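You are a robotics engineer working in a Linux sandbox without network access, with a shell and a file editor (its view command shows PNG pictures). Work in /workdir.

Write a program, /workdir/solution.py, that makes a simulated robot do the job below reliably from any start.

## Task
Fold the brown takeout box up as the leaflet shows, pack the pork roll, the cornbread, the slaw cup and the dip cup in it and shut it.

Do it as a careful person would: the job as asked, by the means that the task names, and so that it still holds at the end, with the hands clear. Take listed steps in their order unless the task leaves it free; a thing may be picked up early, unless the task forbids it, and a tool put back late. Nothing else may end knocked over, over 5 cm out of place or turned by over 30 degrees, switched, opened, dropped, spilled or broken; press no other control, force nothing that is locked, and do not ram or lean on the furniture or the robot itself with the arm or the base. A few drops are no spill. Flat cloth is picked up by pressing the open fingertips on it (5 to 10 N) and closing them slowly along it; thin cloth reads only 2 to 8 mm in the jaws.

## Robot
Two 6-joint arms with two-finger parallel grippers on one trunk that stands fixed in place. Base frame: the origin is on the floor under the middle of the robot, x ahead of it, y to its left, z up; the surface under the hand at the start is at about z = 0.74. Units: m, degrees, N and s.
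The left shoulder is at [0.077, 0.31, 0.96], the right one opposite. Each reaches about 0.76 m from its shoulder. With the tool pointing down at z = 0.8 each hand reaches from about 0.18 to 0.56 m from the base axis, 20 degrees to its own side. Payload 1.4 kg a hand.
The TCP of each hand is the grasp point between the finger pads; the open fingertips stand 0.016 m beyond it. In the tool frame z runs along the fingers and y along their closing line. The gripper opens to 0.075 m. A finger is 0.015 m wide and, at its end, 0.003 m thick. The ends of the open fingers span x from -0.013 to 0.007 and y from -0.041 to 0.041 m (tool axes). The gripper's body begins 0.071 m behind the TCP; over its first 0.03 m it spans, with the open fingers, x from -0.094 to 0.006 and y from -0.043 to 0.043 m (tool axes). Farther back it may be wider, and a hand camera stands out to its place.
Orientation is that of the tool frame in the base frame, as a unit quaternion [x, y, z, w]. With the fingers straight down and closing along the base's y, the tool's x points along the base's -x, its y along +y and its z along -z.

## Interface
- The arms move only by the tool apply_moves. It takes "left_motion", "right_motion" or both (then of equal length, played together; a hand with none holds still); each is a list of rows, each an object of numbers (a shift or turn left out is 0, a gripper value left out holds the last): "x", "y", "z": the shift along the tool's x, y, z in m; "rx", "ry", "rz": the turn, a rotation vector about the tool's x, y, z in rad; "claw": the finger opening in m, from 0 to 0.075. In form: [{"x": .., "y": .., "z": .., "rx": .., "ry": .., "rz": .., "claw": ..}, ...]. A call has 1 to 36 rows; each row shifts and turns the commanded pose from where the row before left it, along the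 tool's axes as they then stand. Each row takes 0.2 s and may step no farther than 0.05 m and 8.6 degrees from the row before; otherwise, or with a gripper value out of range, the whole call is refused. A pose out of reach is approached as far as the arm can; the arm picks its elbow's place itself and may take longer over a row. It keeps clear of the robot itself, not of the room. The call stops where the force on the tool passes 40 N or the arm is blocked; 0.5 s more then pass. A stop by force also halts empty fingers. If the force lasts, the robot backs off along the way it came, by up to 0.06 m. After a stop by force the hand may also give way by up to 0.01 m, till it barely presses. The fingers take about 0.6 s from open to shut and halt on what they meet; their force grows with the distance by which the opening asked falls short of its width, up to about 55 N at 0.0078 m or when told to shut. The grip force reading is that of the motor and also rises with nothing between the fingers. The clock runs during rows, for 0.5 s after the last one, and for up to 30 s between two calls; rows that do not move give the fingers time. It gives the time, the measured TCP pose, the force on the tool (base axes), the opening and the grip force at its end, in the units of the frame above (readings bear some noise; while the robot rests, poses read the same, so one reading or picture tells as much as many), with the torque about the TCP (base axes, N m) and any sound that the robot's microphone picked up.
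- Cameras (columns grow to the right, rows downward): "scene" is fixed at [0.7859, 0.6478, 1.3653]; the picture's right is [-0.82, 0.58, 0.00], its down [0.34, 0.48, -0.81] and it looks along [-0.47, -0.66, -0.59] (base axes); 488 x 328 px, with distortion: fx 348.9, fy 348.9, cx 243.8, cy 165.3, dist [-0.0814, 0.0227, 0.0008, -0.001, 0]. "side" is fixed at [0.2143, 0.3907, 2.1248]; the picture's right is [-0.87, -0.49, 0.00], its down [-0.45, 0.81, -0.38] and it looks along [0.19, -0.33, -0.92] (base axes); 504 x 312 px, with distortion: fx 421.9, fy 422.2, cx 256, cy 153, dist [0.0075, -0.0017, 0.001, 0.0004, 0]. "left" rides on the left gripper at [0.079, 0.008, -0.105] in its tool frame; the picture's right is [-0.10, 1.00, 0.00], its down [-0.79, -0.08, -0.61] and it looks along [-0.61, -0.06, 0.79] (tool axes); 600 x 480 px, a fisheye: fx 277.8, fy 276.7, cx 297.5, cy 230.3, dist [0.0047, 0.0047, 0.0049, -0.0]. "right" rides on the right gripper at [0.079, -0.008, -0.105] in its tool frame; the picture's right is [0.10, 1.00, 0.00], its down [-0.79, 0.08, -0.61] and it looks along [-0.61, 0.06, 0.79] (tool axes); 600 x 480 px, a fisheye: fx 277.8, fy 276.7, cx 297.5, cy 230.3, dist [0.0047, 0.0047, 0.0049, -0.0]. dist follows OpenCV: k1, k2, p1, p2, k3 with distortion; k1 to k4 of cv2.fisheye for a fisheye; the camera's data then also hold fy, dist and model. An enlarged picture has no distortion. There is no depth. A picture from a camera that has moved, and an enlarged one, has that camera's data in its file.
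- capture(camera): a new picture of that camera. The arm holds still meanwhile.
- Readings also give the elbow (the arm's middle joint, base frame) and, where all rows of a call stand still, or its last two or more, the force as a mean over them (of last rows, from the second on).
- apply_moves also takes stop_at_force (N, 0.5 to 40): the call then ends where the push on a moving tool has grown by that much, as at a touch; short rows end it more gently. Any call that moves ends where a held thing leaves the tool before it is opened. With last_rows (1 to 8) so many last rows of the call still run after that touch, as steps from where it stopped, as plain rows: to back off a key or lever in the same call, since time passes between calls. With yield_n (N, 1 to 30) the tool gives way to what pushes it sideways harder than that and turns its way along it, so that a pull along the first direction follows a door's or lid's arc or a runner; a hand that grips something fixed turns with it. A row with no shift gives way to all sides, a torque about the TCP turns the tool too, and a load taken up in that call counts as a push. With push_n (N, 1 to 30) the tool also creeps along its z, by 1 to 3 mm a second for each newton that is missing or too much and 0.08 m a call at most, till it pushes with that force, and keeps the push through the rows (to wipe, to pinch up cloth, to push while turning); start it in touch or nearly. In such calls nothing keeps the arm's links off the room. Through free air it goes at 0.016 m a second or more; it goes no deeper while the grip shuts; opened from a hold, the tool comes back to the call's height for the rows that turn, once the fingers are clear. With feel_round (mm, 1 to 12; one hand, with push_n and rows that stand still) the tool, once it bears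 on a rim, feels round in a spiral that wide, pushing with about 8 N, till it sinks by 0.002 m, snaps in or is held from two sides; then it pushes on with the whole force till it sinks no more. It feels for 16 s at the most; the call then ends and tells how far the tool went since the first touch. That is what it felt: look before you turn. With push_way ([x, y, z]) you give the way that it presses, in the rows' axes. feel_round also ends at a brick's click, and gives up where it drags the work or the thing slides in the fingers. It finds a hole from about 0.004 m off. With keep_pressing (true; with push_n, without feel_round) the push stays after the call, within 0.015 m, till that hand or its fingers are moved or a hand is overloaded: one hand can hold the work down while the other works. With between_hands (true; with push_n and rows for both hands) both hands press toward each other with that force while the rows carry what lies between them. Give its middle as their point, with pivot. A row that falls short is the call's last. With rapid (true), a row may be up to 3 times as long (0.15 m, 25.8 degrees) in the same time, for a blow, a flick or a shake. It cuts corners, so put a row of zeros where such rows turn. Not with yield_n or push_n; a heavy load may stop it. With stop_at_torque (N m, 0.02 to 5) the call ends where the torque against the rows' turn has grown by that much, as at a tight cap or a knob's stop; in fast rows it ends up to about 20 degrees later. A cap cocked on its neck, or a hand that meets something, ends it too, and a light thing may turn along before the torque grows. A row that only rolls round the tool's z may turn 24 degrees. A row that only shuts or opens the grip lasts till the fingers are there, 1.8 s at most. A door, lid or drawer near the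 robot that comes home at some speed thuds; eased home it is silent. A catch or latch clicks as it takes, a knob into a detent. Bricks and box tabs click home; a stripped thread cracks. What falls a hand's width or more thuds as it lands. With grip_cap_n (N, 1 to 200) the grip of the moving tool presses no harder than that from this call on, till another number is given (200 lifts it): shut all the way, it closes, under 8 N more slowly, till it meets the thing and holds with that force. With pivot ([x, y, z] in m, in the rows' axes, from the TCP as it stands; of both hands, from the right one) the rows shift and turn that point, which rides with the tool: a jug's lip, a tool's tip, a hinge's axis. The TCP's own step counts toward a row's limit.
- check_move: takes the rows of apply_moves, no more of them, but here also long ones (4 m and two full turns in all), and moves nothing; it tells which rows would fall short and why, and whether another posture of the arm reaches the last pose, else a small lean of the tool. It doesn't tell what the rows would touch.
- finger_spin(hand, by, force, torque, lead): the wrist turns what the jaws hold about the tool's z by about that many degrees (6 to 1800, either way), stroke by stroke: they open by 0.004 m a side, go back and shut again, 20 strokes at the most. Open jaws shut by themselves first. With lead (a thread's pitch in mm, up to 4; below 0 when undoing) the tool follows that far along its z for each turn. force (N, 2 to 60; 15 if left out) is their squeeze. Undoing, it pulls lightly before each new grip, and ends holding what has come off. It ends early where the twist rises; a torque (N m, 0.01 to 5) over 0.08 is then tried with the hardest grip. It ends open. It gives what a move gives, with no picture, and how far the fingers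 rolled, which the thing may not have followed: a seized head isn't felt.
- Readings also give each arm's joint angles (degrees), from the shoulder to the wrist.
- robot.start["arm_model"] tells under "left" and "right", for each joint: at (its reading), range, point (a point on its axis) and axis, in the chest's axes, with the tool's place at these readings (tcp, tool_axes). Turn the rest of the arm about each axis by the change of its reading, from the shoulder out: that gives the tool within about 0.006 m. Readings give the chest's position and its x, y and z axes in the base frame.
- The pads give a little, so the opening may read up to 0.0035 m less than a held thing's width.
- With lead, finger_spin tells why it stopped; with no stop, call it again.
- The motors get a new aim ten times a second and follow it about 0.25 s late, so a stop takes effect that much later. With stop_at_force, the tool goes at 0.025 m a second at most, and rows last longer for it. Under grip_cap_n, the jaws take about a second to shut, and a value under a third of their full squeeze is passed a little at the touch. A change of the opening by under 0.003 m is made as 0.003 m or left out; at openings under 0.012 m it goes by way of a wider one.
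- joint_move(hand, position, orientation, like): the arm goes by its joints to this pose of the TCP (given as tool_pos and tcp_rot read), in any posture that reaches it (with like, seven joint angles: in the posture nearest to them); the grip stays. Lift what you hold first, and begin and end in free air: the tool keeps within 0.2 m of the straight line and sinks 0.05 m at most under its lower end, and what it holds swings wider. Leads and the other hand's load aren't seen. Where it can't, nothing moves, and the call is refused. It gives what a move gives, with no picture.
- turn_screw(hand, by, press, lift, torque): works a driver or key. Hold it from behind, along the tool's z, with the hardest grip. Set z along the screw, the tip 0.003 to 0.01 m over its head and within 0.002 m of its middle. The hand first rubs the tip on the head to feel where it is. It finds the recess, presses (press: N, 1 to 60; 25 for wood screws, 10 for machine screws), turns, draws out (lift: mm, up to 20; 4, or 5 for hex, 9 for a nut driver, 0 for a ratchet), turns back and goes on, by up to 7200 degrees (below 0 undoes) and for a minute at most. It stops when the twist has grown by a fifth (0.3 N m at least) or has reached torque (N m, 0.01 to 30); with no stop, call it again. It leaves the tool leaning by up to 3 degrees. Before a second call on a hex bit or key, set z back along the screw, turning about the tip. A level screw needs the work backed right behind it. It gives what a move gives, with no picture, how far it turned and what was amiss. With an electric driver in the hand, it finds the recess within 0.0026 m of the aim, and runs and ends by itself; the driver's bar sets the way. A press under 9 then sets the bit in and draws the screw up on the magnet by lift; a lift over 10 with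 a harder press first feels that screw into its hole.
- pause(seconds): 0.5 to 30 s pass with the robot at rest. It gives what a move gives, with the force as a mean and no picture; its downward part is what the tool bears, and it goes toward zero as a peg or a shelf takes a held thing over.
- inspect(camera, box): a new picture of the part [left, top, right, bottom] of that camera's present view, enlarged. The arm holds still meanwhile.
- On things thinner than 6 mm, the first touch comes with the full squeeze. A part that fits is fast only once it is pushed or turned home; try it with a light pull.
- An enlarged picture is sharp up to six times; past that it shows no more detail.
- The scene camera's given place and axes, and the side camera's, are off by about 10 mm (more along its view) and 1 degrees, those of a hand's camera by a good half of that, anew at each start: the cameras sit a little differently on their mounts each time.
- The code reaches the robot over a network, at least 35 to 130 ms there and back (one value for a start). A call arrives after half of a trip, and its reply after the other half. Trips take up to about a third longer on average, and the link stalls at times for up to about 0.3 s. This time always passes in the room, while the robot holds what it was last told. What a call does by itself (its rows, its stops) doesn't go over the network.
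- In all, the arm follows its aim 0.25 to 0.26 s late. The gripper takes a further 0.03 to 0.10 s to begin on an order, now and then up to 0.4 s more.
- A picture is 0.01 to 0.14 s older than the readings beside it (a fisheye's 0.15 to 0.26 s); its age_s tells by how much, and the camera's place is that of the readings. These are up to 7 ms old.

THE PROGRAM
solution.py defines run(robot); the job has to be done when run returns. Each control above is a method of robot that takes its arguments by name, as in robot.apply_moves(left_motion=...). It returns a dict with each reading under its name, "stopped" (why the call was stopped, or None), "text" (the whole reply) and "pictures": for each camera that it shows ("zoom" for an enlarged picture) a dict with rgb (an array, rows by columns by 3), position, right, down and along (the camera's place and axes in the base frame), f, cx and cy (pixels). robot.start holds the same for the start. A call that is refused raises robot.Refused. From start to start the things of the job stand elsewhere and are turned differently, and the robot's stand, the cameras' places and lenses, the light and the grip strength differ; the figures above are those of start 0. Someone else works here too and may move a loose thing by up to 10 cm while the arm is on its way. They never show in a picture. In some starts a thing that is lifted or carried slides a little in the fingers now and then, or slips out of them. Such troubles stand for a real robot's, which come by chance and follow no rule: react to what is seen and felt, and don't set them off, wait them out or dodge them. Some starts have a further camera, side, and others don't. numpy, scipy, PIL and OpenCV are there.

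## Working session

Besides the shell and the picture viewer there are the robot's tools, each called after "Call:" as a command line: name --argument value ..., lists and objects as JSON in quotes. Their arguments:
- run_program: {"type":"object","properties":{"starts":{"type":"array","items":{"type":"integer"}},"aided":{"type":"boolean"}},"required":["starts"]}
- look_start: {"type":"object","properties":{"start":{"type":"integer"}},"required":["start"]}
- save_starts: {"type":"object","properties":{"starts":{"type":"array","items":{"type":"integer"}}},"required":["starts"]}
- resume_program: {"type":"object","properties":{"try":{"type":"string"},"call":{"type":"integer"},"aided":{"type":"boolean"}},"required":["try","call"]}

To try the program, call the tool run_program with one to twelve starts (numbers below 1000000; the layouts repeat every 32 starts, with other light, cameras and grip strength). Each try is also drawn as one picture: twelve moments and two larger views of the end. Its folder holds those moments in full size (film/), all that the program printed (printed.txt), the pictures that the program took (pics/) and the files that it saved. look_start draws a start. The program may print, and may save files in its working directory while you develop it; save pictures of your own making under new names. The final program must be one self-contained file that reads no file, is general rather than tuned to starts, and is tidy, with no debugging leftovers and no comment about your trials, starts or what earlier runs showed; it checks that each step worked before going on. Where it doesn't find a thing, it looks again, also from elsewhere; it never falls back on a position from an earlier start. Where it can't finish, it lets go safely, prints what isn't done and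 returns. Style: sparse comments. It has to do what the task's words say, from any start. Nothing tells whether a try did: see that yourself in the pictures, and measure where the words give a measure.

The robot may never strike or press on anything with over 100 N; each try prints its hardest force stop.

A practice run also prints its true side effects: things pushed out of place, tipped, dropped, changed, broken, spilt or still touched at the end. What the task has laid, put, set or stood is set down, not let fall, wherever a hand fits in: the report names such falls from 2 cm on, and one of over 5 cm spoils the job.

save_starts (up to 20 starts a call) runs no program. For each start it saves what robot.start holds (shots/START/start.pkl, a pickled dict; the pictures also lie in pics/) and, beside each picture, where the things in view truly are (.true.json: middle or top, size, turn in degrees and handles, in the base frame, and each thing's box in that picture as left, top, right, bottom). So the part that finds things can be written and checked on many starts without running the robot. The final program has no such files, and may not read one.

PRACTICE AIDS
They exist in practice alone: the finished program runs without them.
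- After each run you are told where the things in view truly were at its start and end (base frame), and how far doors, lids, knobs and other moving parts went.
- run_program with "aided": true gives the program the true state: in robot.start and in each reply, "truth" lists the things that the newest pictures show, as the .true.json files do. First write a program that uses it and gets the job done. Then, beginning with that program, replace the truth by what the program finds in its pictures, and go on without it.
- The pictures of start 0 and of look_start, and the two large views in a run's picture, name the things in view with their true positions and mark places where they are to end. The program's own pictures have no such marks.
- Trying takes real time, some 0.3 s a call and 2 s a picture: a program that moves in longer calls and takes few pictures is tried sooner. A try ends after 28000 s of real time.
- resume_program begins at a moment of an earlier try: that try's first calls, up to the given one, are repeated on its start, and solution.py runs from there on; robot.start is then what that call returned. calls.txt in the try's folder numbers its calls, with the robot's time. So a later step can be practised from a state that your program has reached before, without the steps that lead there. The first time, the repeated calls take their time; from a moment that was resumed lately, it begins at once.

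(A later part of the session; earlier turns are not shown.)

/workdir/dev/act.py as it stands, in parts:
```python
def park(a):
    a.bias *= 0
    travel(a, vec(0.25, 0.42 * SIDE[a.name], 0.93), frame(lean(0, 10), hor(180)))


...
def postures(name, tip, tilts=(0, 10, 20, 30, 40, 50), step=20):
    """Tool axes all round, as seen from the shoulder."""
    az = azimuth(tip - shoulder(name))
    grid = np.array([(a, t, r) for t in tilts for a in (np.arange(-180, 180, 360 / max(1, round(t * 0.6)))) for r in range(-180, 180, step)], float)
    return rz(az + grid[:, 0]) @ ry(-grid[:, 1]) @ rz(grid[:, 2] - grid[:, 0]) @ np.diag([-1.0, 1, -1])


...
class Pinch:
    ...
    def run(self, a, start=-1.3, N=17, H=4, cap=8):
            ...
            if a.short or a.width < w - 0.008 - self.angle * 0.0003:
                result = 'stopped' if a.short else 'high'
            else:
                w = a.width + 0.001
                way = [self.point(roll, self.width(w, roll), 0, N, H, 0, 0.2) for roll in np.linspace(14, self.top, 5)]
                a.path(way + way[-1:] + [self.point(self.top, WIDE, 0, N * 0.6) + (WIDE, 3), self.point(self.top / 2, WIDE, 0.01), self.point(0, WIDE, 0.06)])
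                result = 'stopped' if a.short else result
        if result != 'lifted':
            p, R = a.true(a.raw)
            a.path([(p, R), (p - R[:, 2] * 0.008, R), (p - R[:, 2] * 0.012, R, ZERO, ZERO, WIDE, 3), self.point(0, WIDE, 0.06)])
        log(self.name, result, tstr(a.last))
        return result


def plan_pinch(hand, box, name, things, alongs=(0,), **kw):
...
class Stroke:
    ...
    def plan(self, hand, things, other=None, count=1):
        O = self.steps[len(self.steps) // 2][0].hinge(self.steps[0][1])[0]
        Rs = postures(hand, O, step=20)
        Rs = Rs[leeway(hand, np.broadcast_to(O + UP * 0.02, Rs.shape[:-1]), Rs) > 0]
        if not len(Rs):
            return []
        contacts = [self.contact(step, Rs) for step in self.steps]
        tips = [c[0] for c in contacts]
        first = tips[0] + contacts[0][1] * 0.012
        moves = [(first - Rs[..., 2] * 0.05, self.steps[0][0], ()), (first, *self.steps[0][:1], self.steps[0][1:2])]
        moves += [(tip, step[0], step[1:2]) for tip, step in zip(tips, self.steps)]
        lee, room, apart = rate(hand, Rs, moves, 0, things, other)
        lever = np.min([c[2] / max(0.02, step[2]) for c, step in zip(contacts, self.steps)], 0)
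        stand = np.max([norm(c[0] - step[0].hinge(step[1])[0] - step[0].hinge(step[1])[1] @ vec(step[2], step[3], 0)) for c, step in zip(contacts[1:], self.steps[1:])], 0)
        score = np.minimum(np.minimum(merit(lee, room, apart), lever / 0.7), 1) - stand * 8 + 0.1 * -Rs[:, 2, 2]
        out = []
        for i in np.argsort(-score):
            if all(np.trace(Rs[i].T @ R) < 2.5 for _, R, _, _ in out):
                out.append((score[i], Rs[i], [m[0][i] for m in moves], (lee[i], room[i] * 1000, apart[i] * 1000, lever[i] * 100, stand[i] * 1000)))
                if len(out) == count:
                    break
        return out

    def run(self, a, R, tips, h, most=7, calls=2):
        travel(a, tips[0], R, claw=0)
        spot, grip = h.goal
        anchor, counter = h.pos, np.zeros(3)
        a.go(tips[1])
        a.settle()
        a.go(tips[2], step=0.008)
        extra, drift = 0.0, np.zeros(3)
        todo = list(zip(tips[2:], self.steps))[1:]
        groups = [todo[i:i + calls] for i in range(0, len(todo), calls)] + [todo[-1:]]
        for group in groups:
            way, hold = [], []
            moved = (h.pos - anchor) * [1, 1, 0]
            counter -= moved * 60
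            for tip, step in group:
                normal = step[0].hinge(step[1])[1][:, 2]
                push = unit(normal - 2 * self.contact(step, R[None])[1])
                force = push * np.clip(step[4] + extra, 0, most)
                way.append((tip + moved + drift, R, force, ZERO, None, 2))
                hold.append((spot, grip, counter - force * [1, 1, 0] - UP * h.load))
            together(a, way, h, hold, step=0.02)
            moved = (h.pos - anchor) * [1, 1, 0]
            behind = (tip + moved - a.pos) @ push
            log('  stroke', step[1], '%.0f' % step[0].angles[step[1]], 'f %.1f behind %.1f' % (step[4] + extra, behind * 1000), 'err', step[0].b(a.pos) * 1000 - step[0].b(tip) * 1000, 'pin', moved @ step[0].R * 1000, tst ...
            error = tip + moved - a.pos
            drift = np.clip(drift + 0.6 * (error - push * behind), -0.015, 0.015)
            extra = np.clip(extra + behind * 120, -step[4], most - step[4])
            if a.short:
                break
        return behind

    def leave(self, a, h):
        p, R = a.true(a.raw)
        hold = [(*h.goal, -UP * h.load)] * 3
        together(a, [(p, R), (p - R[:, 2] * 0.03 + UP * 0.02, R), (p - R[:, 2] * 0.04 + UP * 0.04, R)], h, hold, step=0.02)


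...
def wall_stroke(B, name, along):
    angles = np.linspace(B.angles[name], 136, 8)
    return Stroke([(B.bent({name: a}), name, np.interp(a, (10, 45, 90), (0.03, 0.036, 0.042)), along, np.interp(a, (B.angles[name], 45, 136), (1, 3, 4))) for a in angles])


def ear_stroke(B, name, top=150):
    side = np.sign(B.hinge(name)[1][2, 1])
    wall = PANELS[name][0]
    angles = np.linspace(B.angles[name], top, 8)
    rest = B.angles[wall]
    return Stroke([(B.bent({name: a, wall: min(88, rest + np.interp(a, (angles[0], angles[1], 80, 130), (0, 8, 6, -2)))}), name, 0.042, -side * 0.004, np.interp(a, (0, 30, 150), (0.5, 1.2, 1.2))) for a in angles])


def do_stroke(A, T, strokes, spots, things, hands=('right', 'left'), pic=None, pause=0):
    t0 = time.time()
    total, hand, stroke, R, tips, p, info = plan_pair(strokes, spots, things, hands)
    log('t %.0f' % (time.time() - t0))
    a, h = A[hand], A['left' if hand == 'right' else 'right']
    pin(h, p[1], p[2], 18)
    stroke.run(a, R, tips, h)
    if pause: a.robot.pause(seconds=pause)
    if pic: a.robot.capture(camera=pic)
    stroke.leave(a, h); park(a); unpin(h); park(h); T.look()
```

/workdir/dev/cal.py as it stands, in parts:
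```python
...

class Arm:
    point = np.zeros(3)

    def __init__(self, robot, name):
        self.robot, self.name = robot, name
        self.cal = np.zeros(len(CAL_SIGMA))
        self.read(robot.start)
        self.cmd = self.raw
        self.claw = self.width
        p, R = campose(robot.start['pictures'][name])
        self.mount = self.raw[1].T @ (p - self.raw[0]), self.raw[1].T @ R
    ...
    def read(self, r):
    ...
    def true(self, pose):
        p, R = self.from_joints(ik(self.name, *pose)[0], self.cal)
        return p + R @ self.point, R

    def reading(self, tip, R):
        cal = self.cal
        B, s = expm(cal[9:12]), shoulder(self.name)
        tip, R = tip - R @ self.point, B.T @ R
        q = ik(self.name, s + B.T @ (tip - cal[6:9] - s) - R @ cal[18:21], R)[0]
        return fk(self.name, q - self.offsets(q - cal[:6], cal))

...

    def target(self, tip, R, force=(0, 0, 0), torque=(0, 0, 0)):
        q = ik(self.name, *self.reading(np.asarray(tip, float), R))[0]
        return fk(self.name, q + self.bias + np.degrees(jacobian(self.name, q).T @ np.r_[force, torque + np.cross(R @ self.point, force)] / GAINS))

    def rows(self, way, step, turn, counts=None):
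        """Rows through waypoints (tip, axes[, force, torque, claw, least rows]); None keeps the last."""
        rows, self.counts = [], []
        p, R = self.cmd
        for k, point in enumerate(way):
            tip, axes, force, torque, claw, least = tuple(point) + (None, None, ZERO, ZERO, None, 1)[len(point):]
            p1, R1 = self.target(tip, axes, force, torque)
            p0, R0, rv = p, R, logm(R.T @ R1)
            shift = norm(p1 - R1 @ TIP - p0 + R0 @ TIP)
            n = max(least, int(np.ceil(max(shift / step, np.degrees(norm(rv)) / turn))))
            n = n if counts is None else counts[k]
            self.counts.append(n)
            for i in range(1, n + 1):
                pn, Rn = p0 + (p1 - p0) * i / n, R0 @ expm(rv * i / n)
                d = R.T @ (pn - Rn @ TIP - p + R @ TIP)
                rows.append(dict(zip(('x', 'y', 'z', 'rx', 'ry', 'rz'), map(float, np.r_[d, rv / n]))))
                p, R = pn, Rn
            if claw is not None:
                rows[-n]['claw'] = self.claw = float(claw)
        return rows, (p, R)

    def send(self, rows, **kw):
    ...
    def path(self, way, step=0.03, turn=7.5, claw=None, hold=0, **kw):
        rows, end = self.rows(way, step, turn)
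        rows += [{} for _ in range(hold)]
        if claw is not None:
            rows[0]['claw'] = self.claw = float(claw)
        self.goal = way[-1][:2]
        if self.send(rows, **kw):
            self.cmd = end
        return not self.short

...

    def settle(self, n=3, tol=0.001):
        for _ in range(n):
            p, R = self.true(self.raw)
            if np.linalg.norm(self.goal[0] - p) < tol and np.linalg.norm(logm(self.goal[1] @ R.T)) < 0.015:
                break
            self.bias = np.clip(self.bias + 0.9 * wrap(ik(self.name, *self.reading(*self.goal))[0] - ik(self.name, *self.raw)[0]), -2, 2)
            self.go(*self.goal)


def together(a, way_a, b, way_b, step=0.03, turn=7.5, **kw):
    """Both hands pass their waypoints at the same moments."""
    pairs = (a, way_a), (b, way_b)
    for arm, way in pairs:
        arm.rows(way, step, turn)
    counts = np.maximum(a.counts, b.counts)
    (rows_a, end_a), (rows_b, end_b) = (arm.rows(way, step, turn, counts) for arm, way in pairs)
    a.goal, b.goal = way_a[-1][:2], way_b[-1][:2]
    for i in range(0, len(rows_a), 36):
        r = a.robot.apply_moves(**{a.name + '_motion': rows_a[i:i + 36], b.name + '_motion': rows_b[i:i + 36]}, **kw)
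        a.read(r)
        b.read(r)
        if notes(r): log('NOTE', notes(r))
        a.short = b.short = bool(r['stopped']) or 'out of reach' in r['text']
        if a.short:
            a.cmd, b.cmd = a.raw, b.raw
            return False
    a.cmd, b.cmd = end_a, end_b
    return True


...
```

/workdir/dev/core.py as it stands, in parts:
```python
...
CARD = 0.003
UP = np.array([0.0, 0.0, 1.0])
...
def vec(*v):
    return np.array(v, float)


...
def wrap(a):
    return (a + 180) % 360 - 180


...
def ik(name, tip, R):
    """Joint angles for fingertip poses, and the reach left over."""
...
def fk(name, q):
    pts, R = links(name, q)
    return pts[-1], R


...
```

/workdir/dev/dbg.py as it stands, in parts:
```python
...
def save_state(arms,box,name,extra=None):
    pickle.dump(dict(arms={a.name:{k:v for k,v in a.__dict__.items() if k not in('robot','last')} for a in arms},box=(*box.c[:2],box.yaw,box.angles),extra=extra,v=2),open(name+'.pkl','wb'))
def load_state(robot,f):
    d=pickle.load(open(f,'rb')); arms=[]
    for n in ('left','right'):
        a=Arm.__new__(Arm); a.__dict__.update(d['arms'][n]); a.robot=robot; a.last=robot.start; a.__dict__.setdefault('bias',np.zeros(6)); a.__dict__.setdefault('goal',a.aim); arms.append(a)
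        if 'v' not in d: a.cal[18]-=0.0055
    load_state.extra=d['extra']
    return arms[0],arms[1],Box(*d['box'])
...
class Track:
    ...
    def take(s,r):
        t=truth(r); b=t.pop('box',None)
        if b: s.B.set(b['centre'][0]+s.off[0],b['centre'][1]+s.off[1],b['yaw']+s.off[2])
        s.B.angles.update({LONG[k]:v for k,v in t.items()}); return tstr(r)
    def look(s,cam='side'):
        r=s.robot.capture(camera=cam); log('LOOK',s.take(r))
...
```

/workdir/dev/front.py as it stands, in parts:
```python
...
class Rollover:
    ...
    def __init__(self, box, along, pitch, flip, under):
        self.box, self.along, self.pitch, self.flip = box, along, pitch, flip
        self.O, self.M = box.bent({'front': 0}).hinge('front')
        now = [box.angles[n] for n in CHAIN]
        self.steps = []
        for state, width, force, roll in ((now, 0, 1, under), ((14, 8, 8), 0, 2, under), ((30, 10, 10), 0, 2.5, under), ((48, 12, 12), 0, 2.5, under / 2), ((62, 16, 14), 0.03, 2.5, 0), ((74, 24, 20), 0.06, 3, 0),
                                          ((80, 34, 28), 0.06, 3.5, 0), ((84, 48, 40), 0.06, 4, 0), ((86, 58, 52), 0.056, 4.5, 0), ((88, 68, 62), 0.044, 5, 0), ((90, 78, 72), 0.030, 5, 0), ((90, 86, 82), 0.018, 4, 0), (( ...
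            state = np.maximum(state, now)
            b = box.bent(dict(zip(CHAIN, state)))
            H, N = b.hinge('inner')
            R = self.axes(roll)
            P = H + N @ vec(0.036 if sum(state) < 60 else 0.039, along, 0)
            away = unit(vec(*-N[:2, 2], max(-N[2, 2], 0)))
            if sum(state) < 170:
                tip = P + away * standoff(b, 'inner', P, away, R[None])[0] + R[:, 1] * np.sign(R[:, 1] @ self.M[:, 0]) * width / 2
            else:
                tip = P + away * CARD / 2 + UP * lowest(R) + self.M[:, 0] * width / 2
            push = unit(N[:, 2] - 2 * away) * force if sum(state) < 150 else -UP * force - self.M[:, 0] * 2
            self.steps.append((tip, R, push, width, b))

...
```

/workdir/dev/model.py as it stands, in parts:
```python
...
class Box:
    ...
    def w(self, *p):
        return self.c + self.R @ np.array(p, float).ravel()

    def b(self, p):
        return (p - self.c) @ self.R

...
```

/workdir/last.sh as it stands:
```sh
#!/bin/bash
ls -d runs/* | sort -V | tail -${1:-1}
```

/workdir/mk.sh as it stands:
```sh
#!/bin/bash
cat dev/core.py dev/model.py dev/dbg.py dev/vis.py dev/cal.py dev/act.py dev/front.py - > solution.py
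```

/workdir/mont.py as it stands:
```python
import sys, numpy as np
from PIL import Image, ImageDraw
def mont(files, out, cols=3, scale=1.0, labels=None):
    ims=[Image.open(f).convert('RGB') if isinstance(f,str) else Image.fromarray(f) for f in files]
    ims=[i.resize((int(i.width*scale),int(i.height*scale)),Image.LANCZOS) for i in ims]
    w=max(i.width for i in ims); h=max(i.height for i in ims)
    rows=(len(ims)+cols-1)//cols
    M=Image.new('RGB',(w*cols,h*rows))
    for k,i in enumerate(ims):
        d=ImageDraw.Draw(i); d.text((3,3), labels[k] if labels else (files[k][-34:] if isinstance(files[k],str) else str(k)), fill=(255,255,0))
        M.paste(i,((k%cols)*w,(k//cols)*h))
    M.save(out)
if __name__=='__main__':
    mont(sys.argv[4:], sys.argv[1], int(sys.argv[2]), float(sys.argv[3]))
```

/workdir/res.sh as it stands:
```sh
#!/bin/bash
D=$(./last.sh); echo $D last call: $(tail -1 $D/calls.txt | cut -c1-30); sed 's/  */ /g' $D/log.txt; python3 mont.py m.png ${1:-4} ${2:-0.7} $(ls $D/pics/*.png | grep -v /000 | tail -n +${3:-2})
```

```bash
cd /workdir
python3 - <<'E'
s=open('dev/cal.py').read()
s=s.replace("class Arm:\n    point = np.zeros(3)\n","FRICTION = vec(0.28, 0.62, 0.46, 0.35, 0.35, 0.43)\n\n\nclass Arm:\n    point = np.zeros(3)\n    going = np.zeros(6)\n")
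s=s.replace('''    def target(self, tip, R, force=(0, 0, 0), torque=(0, 0, 0)):
        q = ik(self.name, *self.reading(np.asarray(tip, float), R))[0]
        return fk(self.name, q + self.bias + np.degrees(''','''    def joints(self, tip, R):
        return ik(self.name, *self.reading(np.asarray(tip, float), R))[0]

    def target(self, tip, R, force=(0, 0, 0), torque=(0, 0, 0), going=0):
        q = self.joints(tip, R)
        return fk(self.name, q + self.bias + going * FRICTION + np.degrees(''')
s=s.replace('''        p, R = self.cmd
        for k, point in enumerate(way):''','''        p, R = self.cmd
        q, going = self.joints(*self.goal), self.going
        for k, point in enumerate(way):''')
s=s.replace('''            p1, R1 = self.target(tip, axes, force, torque)
''','''            q, before = self.joints(tip, axes), q
            going = np.clip(going + wrap(q - before) / 0.25, -1, 1)
            p1, R1 = self.target(tip, axes, force, torque, going)
''').replace("        return rows, (p, R)\n","        self.next_going = going\n        return rows, (p, R)\n")
s=s.replace("        self.goal = way[-1][:2]\n","        self.goal, self.going = way[-1][:2], self.next_going\n")
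s=s.replace("    a.goal, b.goal = way_a[-1][:2], way_b[-1][:2]\n","    a.goal, b.goal, a.going, b.going = way_a[-1][:2], way_b[-1][:2], a.next_going, b.next_going\n")
s=s.replace('''            self.bias = np.clip(self.bias + 0.9 * wrap(ik(self.name, *self.reading(*self.goal))[0] - ik(self.name, *self.raw)[0]), -2, 2)
''','''            error = wrap(self.joints(*self.goal) - ik(self.name, *self.raw)[0])
            back = (error * self.going < 0) & (np.abs(error) > 0.1)
            self.bias = np.clip(self.bias + 0.9 * error * ~back, -2, 2)
            self.going = np.where(back, np.sign(error), self.going)
''').replace("def settle(self, n=3, tol=0.001)","def settle(self, n=3, tol=0.0015)")
open('dev/cal.py','w').write(s)
s=open('dev/act.py').read()
s=s.replace('''        groups = [todo[i:i + calls] for i in range(0, len(todo), calls)] + [todo[-1:]]
''','''        groups = [todo[:1]] + [todo[i:i + calls] for i in range(1, len(todo), calls)] + [todo[-1:]]
''')
s=s.replace('''        p, R = a.true(a.raw)
        hold = [(*h.goal, -UP * h.load)] * 3
        together(a, [(p, R), (p - R[:, 2] * 0.03 + UP * 0.02, R), (p - R[:, 2] * 0.04 + UP * 0.04, R)], h, hold, step=0.02)
''','''        R = a.goal[1]
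        name = self.steps[0][1]
        rest = 0.5 * self.steps[-1][0].angles[name] - 8
        back = [tip for tip, step in zip(tips[2:], self.steps) if step[0].angles[name] > rest - 10][-2::-1]
        way = [(tip + self.shift, R) for tip in back]
        way.append((way[-1][0] - R[:, 2] * 0.05, R))
        together(a, way, h, [(*h.goal, -UP * h.load)] * len(way), step=0.02)
''').replace("def leave(self, a, h):","def leave(self, a, h, tips):").replace("stroke.leave(a, h);","stroke.leave(a, h, tips);")
s=s.replace("            error = tip + moved - a.pos\n","            error = tip + moved - a.pos\n            self.shift = moved\n")
s=s.replace("np.interp(a, (10, 45, 90), (0.03, 0.036, 0.042)), along, np.interp(a, (B.angles[name], 45, 136), (1, 3, 4)))","np.interp(a, (10, 45, 100, 125), (0.03, 0.036, 0.038, 0.042)), along, np.interp(a - angles[0], (0, 15, 100), (1, 2.5, 5)))")
s=s.replace("Rs = postures(hand, O, step=20)","Rs = postures(hand, O, tilts=(0, 10, 20, 30, 40), step=24)")
open('dev/act.py','w').write(s)
s=open('dev/front.py').read()
i=s.index("((now, 0, 1, under)"); j=s.index(":\n            state = np.max")
s=s[:i]+"""((now, 0, 1, under), ((12, 16, 6), 0, 2, under), ((32, 20, 9), 0, 2.5, under), ((56, 22, 10), 0, 2.5, under / 2), ((78, 22, 10), 0.03, 2.5, 0), ((94, 28, 16), 0.06, 3.5, 0),
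                                          ((96, 40, 28), 0.06, 4.5, 0), ((96, 50, 40), 0.06, 5.5, 0), ((94, 60, 52), 0.056, 6, 0), ((92, 70, 62), 0.044, 6, 0), ((90, 78, 72), 0.030, 5, 0), ((90, 86, 82), 0.018, 4, 0), ((90, 90, 90), 0.008, 3, 0))"""+s[j:]
s=s.replace("-UP * force - self.M[:, 0] * 2","-UP * force - self.M[:, 0] * 1")
open('dev/front.py','w').write(s)
E
./mk.sh <<'E'
def run(robot):
    L,R,B=load_state(robot,'/workdir/runs/037_start17/s2.pkl'); A={'left':L,'right':R}
    things,off=load_state.extra; T=Track(robot,B,off)
    spots=[B.w(x,y,CARD) for x in (0.04,) for y in (-0.065,)]
    do_stroke(A,T,[wall_stroke(B,'near',0.0)],spots,things,hands=('right',),pause=15)
    for name in ('near front ear','far front ear'):
        spots=[B.w(x,y,CARD) for x in (0,0.07) for y in (-0.18,)]
        do_stroke(A,T,[ear_stroke(B,name,150)],spots,things,hands=('right',),pause=4)
        B.angles[name]=84
    p=plan_pinch('right',B,'inner',things,top=36); res=p.run(R,-2); T.take(R.last); park(R); T.look()
    save_state([L,R],B,'s4',(things,T.off))
E
```

```text
(no output)
```

Call:
resume_program --try "037_start17" --call 132 --aided true

```text
start 17: the program ran to its end; ended at 430 s after 74 calls; force stops 0; side effects: none; picture: runs/044_start17/film.png
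truly, at the start (base frame, m): brown takeout box middle [0.412, -0.213, 0.741], turned 175.0 degrees; pork roll middle [0.495, 0.037, 0.759], turned -2.0 degrees; brown takeout box inside top [0.412, -0.215, 0.743], turned 175.0 degrees; cornbread middle [0.349, 0.072, 0.757], turned 54.0 degrees; slaw cup middle [0.577, 0.185, 0.76], turned -172.0 degrees; dip cup middle [0.459, 0.211, 0.756], turned 15.0 degrees; brown takeout box right side middle [0.285, -0.203, 0.741], turned to 0.0 degrees (shut 90.0, open 0.0); brown takeout box right front ear middle [0.294, -0.086, 0.741], turned to -0.0 degrees (shut 90.0, open 0.0); brown takeout box front wall middle [0.422, -0.095, 0.741], turned to -0.0 degrees (shut 90.0, open 0.0); brown takeout box wall top middle [0.424, -0.066, 0.741], turned to -0.0 degrees (shut 90.0, open 0.0); brown takeout box right back ear middle [0.275, -0.32, 0.741], turned to 0.0 degrees (shut 90.0, open 0.0); brown takeout box inner wall middle [0.426, -0.036, 0.741], turned to -0.0 degrees (shut 90.0, open 0.0); brown takeout box back wall middle [0.403, -0.331, 0.741], turned to -0.0 degrees (shut 90.0, open 0.0); brown takeout box left side middle [0.54, -0.223, 0.741], turned to 0.0 degrees (shut 90.0, open 0.0); brown takeout box left front ear middle [0.549, -0.106, 0.741], turned to -0.0 degrees (shut 90.0, open 0.0); brown takeout box right lid wing middle [0.276, -0.438, 0.741], turned to 0.0 degrees (shut 90.0, open 0.0)
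truly, at the end (base frame, m): brown takeout box middle [0.397, -0.221, 0.742], turned 174.0 degrees; pork roll middle [0.495, 0.037, 0.759], turned -2.0 degrees; brown takeout box inside top [0.396, -0.223, 0.743], turned 174.0 degrees; cornbread middle [0.349, 0.072, 0.757], turned 54.0 degrees; slaw cup middle [0.577, 0.185, 0.76], turned -172.0 degrees; dip cup middle [0.459, 0.211, 0.756], turned 15.0 degrees; brown takeout box inner wall middle [0.415, -0.045, 0.741], turned to 0.0 degrees (shut 90.0, open 0.0); brown takeout box right front ear middle [0.3, -0.094, 0.767], turned to -0.8 degrees (shut 90.0, open 0.0); brown takeout box wall top middle [0.412, -0.074, 0.742], turned to -0.0 degrees (shut 90.0, open 0.0); brown takeout box right side middle [0.289, -0.21, 0.767], turned to 75.5 degrees (shut 90.0, open 0.0); brown takeout box front wall middle [0.409, -0.104, 0.742], turned to 0.0 degrees (shut 90.0, open 0.0); brown takeout box left front ear middle [0.514, -0.115, 0.768], turned to -1.1 degrees (shut 90.0, open 0.0); brown takeout box right back ear middle [0.277, -0.327, 0.767], turned to -1.0 degrees (shut 90.0, open 0.0); brown takeout box left side middle [0.502, -0.232, 0.768], turned to 80.9 degrees (shut 90.0, open 0.0); brown takeout box back wall middle [0.385, -0.339, 0.741], turned to -0.0 degrees (shut 90.0, open 0.0); brown takeout box left back ear middle [0.49, -0.349, 0.768], turned to -1.1 degrees (shut 90.0, open 0.0)
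truly, parts that move: brown takeout box right side turns from 90 (shut) to 0 (open) degrees: 0 at the start, 0 to 134.1 on the way, 75.5 at the end; brown takeout box right front ear turns from 90 (shut) to 0 (open) degrees: -0 at the start, -1.1 to -0 on the way, -0.8 at the end; brown takeout box front wall turns from 90 (shut) to 0 (open) degrees: -0 at the start, -0 to 0.1 on the way, 0 at the end; brown takeout box wall top turns from 90 (shut) to 0 (open) degrees: -0 at the start, -0.1 to -0 on the way, -0 at the end; brown takeout box right back ear turns from 90 (shut) to 0 (open) degrees: 0 at the start, -1.1 to 0 on the way, -1 at the end; brown takeout box inner wall turns from 90 (shut) to 0 (open) degrees: -0 at the start, -0 to 0.1 on the way, 0 at the end; brown takeout box back wall turns from 90 (shut) to 0 (open) degrees: -0 at the start, -0 to -0 on the way, -0 at the end; brown takeout box left side turns from 90 (shut) to 0 (open) degrees: 0 at the start, 0 to 81 on the way, 80.9 at the end
```

```bash
cd /workdir; ./res.sh 3 1 2>&1| cut -c1-200 | sed 's/pin \[.*t0\]//' | head -40
```

```text
runs/044_start17 last call: 206 430.3 s capture
pair 0.99 right near [ 19. 41. 1000. 102. 8.] z [-0.16, -0.08, -0.98] x [0.15, -0.99, 0.05] q [ 11. 2. 153. 15. 2. 98.] | pin 0.74 [ 40. -65. 5.] [26. 15. 50.] z [0.0, 0.5, -0.87] x [0.94, -0.3, -0.17
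t 3
pin force 12.5
 stroke near 83 f 1.9 behind -14.8 err [-11.7 -4.6 4.5]  lbe=-1 lfe=-1 ls=81 rbe=-1 rfe=-1 rs=96
 stroke near 101 f 1.1 behind -4.0 err [-3.3 -2.7 2.6]  lbe=-1 lfe=-1 ls=81 rbe=-1 rfe=-1 rs=106
 stroke near 118 f 1.1 behind 0.1 err [ 1.1 -2.2 -0.1]  lbe=-1 lfe=-1 ls=81 rbe=-1 rfe=-1 rs=118
 stroke near 136 f 1.6 behind 1.0 err [ 2.1 -0.7 0.2]  lbe=-1 lfe=-1 ls=81 rbe=-1 rfe=-1 rs=134
 stroke near 136 f 1.7 behind 0.8 err [ 1.9 -0.5 0.2]  lbe=-1 lfe=-1 ls=81 rbe=-1 rfe=-1 rs=134
LOOK [397 -220 741 174 t0] lbe=-1 ls=81 rbe=-1 rfe=-1 rs=79
pair 0.55 right near front ear [ 23. 17. 1000. 85. 21.] z [0.34, 0.07, -0.94] x [-0.55, 0.82, -0.14] q [ 45. 40. 100. 56. 13. -76.] | pin 0.30 [ 0. -180. 6.6] [17. 12. 21.] z [0.25, 0.59, -0.77] x [0.
t 8
pin force 17.5
NOTE right right hand out of reach, approached as far as the arm can: row 18 (row 18: the arm would meet the other arm; short by 0.036 m and 0.0 degrees)
NOTE right right hand out of reach, approached as far as the arm can: row 1 (row 1: the arm would meet the other arm; short by 0.024 m and 1.0 degrees)
NOTE right right hand out of reach, approached as far as the arm can: row 1 (row 1: the arm would meet the other arm; short by 0.027 m and 1.0 degrees)
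NOTE right right hand out of reach, approached as far as the arm can: row 1 (row 1: the arm would meet the other arm; short by 0.029 m and 1.0 degrees)
NOTE right right hand out of reach, approached as far as the arm can: row 1 (row 1: the arm would meet the other arm; short by 0.029 m and 1.0 degrees)
NOTE right right hand out of reach, approached as far as the arm can: row 1 (row 1: the arm would meet the other arm; short by 0.008 m and 0.0 degrees)
NOTE right hand out of reach, approached as far as the arm can: row 1 (row 1: the arm would meet the other arm; short by 0.019 m and 1.0 degrees)
 stroke near front ear 20 f 1.0 behind 13.8 err [ 18.3 3.3 113.2]  lbe=-1 lfe=-1 ls=81 rbe=-1 rfe=-1 rs=79
NOTE right hand out of reach, approached as far as the arm can: row 10 (row 10: the arm would meet the other arm; short by 0.008 m and 0.0 degrees) | the right forearm leant on something, up to 6 N | 
NOTE right right hand out of reach, approached as far as the arm can: row 4 (row 4: joint 4 at its end (1 is at the shoulder); short by 0.009 m and 0.0 degrees)
NOTE left left hand out of reach, approached as far as the arm can: row 3 (row 3: the arm would meet the other arm; short by 0.012 m and 0.0 degrees)
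LOOK [397 -221 742 174 t0] lbe=-1 lfe=-1 ls=81 rbe=-1 rfe=-1 rs=76
pair 0.99 right far front ear [ 19. 21. 1000. 95. 12.] z [-0.28, 0.2, -0.94] x [-0.63, 0.7, 0.33] q [ 33. 62. 63. 49. -19. -95.] | pin 0.76 [ 70. -180. 4.3] [58. 24. 46.] z [-0.62, 0.15, -0.77] x [-0.
t 4
NOTE left left hand out of reach, approached as far as the arm can: row 1 (row 1: the arm would meet the other arm; short by 0.025 m and 1.0 degrees)
NOTE left left hand out of reach, approached as far as the arm can: row 1 (row 1: the arm would meet the other arm; short by 0.013 m and 7.0 degrees)
NOTE left left hand out of reach, approached as far as the arm can: row 1 (row 1: the arm would meet the other arm; short by 0.014 m and 7.0 degrees)
NOTE left left hand out of reach, approached as far as the arm can: row 1 (row 1: the arm would meet the other arm; short by 0.014 m and 7.0 degrees)
NOTE left left hand out of reach, approached as far as the arm can: row 1 (row 1: the arm would meet the other arm; short by 0.013 m and 7.0 degrees)
pin force 14.0
NOTE left left hand out of reach, approached as far as the arm can: row 1 (row 1: the arm would meet the other arm; short by 0.004 m and 2.0 degrees)
NOTE left left hand out of reach, approached as far as the arm can: row 1 (row 1: the arm would meet the other arm; short by 0.015 m and 7.0 degrees)
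NOTE right right hand out of reach, approached as far as the arm can: row 1 (row 1: joint 4 at its end (1 is at the shoulder); short by 0.01 m and 1.0 degrees)
NOTE right right hand out of reach, approached as far as the arm can: row 1 (row 1: the arm would meet the other arm; short by 0.025 m and 4.0 degrees)
NOTE right right hand out of reach, approached as far as the arm can: row 1 (row 1: the arm would meet the other arm; short by 0.028 m and 4.0 degrees)
NOTE right right hand out of reach, approached as far as the arm can: row 1 (row 1: the arm would meet the other arm; short by 0.029 m and 4.0 degrees)
NOTE right right hand out of reach, approached as far as the arm can: row 1 (row 1: the arm would meet the other arm; short by 0.029 m and 4.0 degrees)
```

```bash
cd /workdir; ls; wc -l dev/*.py
```

```text
blank.png
dev
geo.py
last.sh
lay.py
log.txt
m.png
m2.png
mk.sh
mont.py
obs.pkl
ov.py
pics
res.sh
runs
shots
solution.py
start0
t.py
t2.py
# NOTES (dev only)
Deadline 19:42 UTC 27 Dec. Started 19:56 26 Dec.
  339 dev/act.py
  173 dev/act_old.py
  236 dev/cal.py
   25 dev/cam.py
  144 dev/core.py
   48 dev/dbg.py
   62 dev/front.py
   16 dev/lib0.py
   75 dev/lib1.py
  125 dev/model.py
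   73 dev/vis.py
   19 dev/x1.py
 1335 total
```

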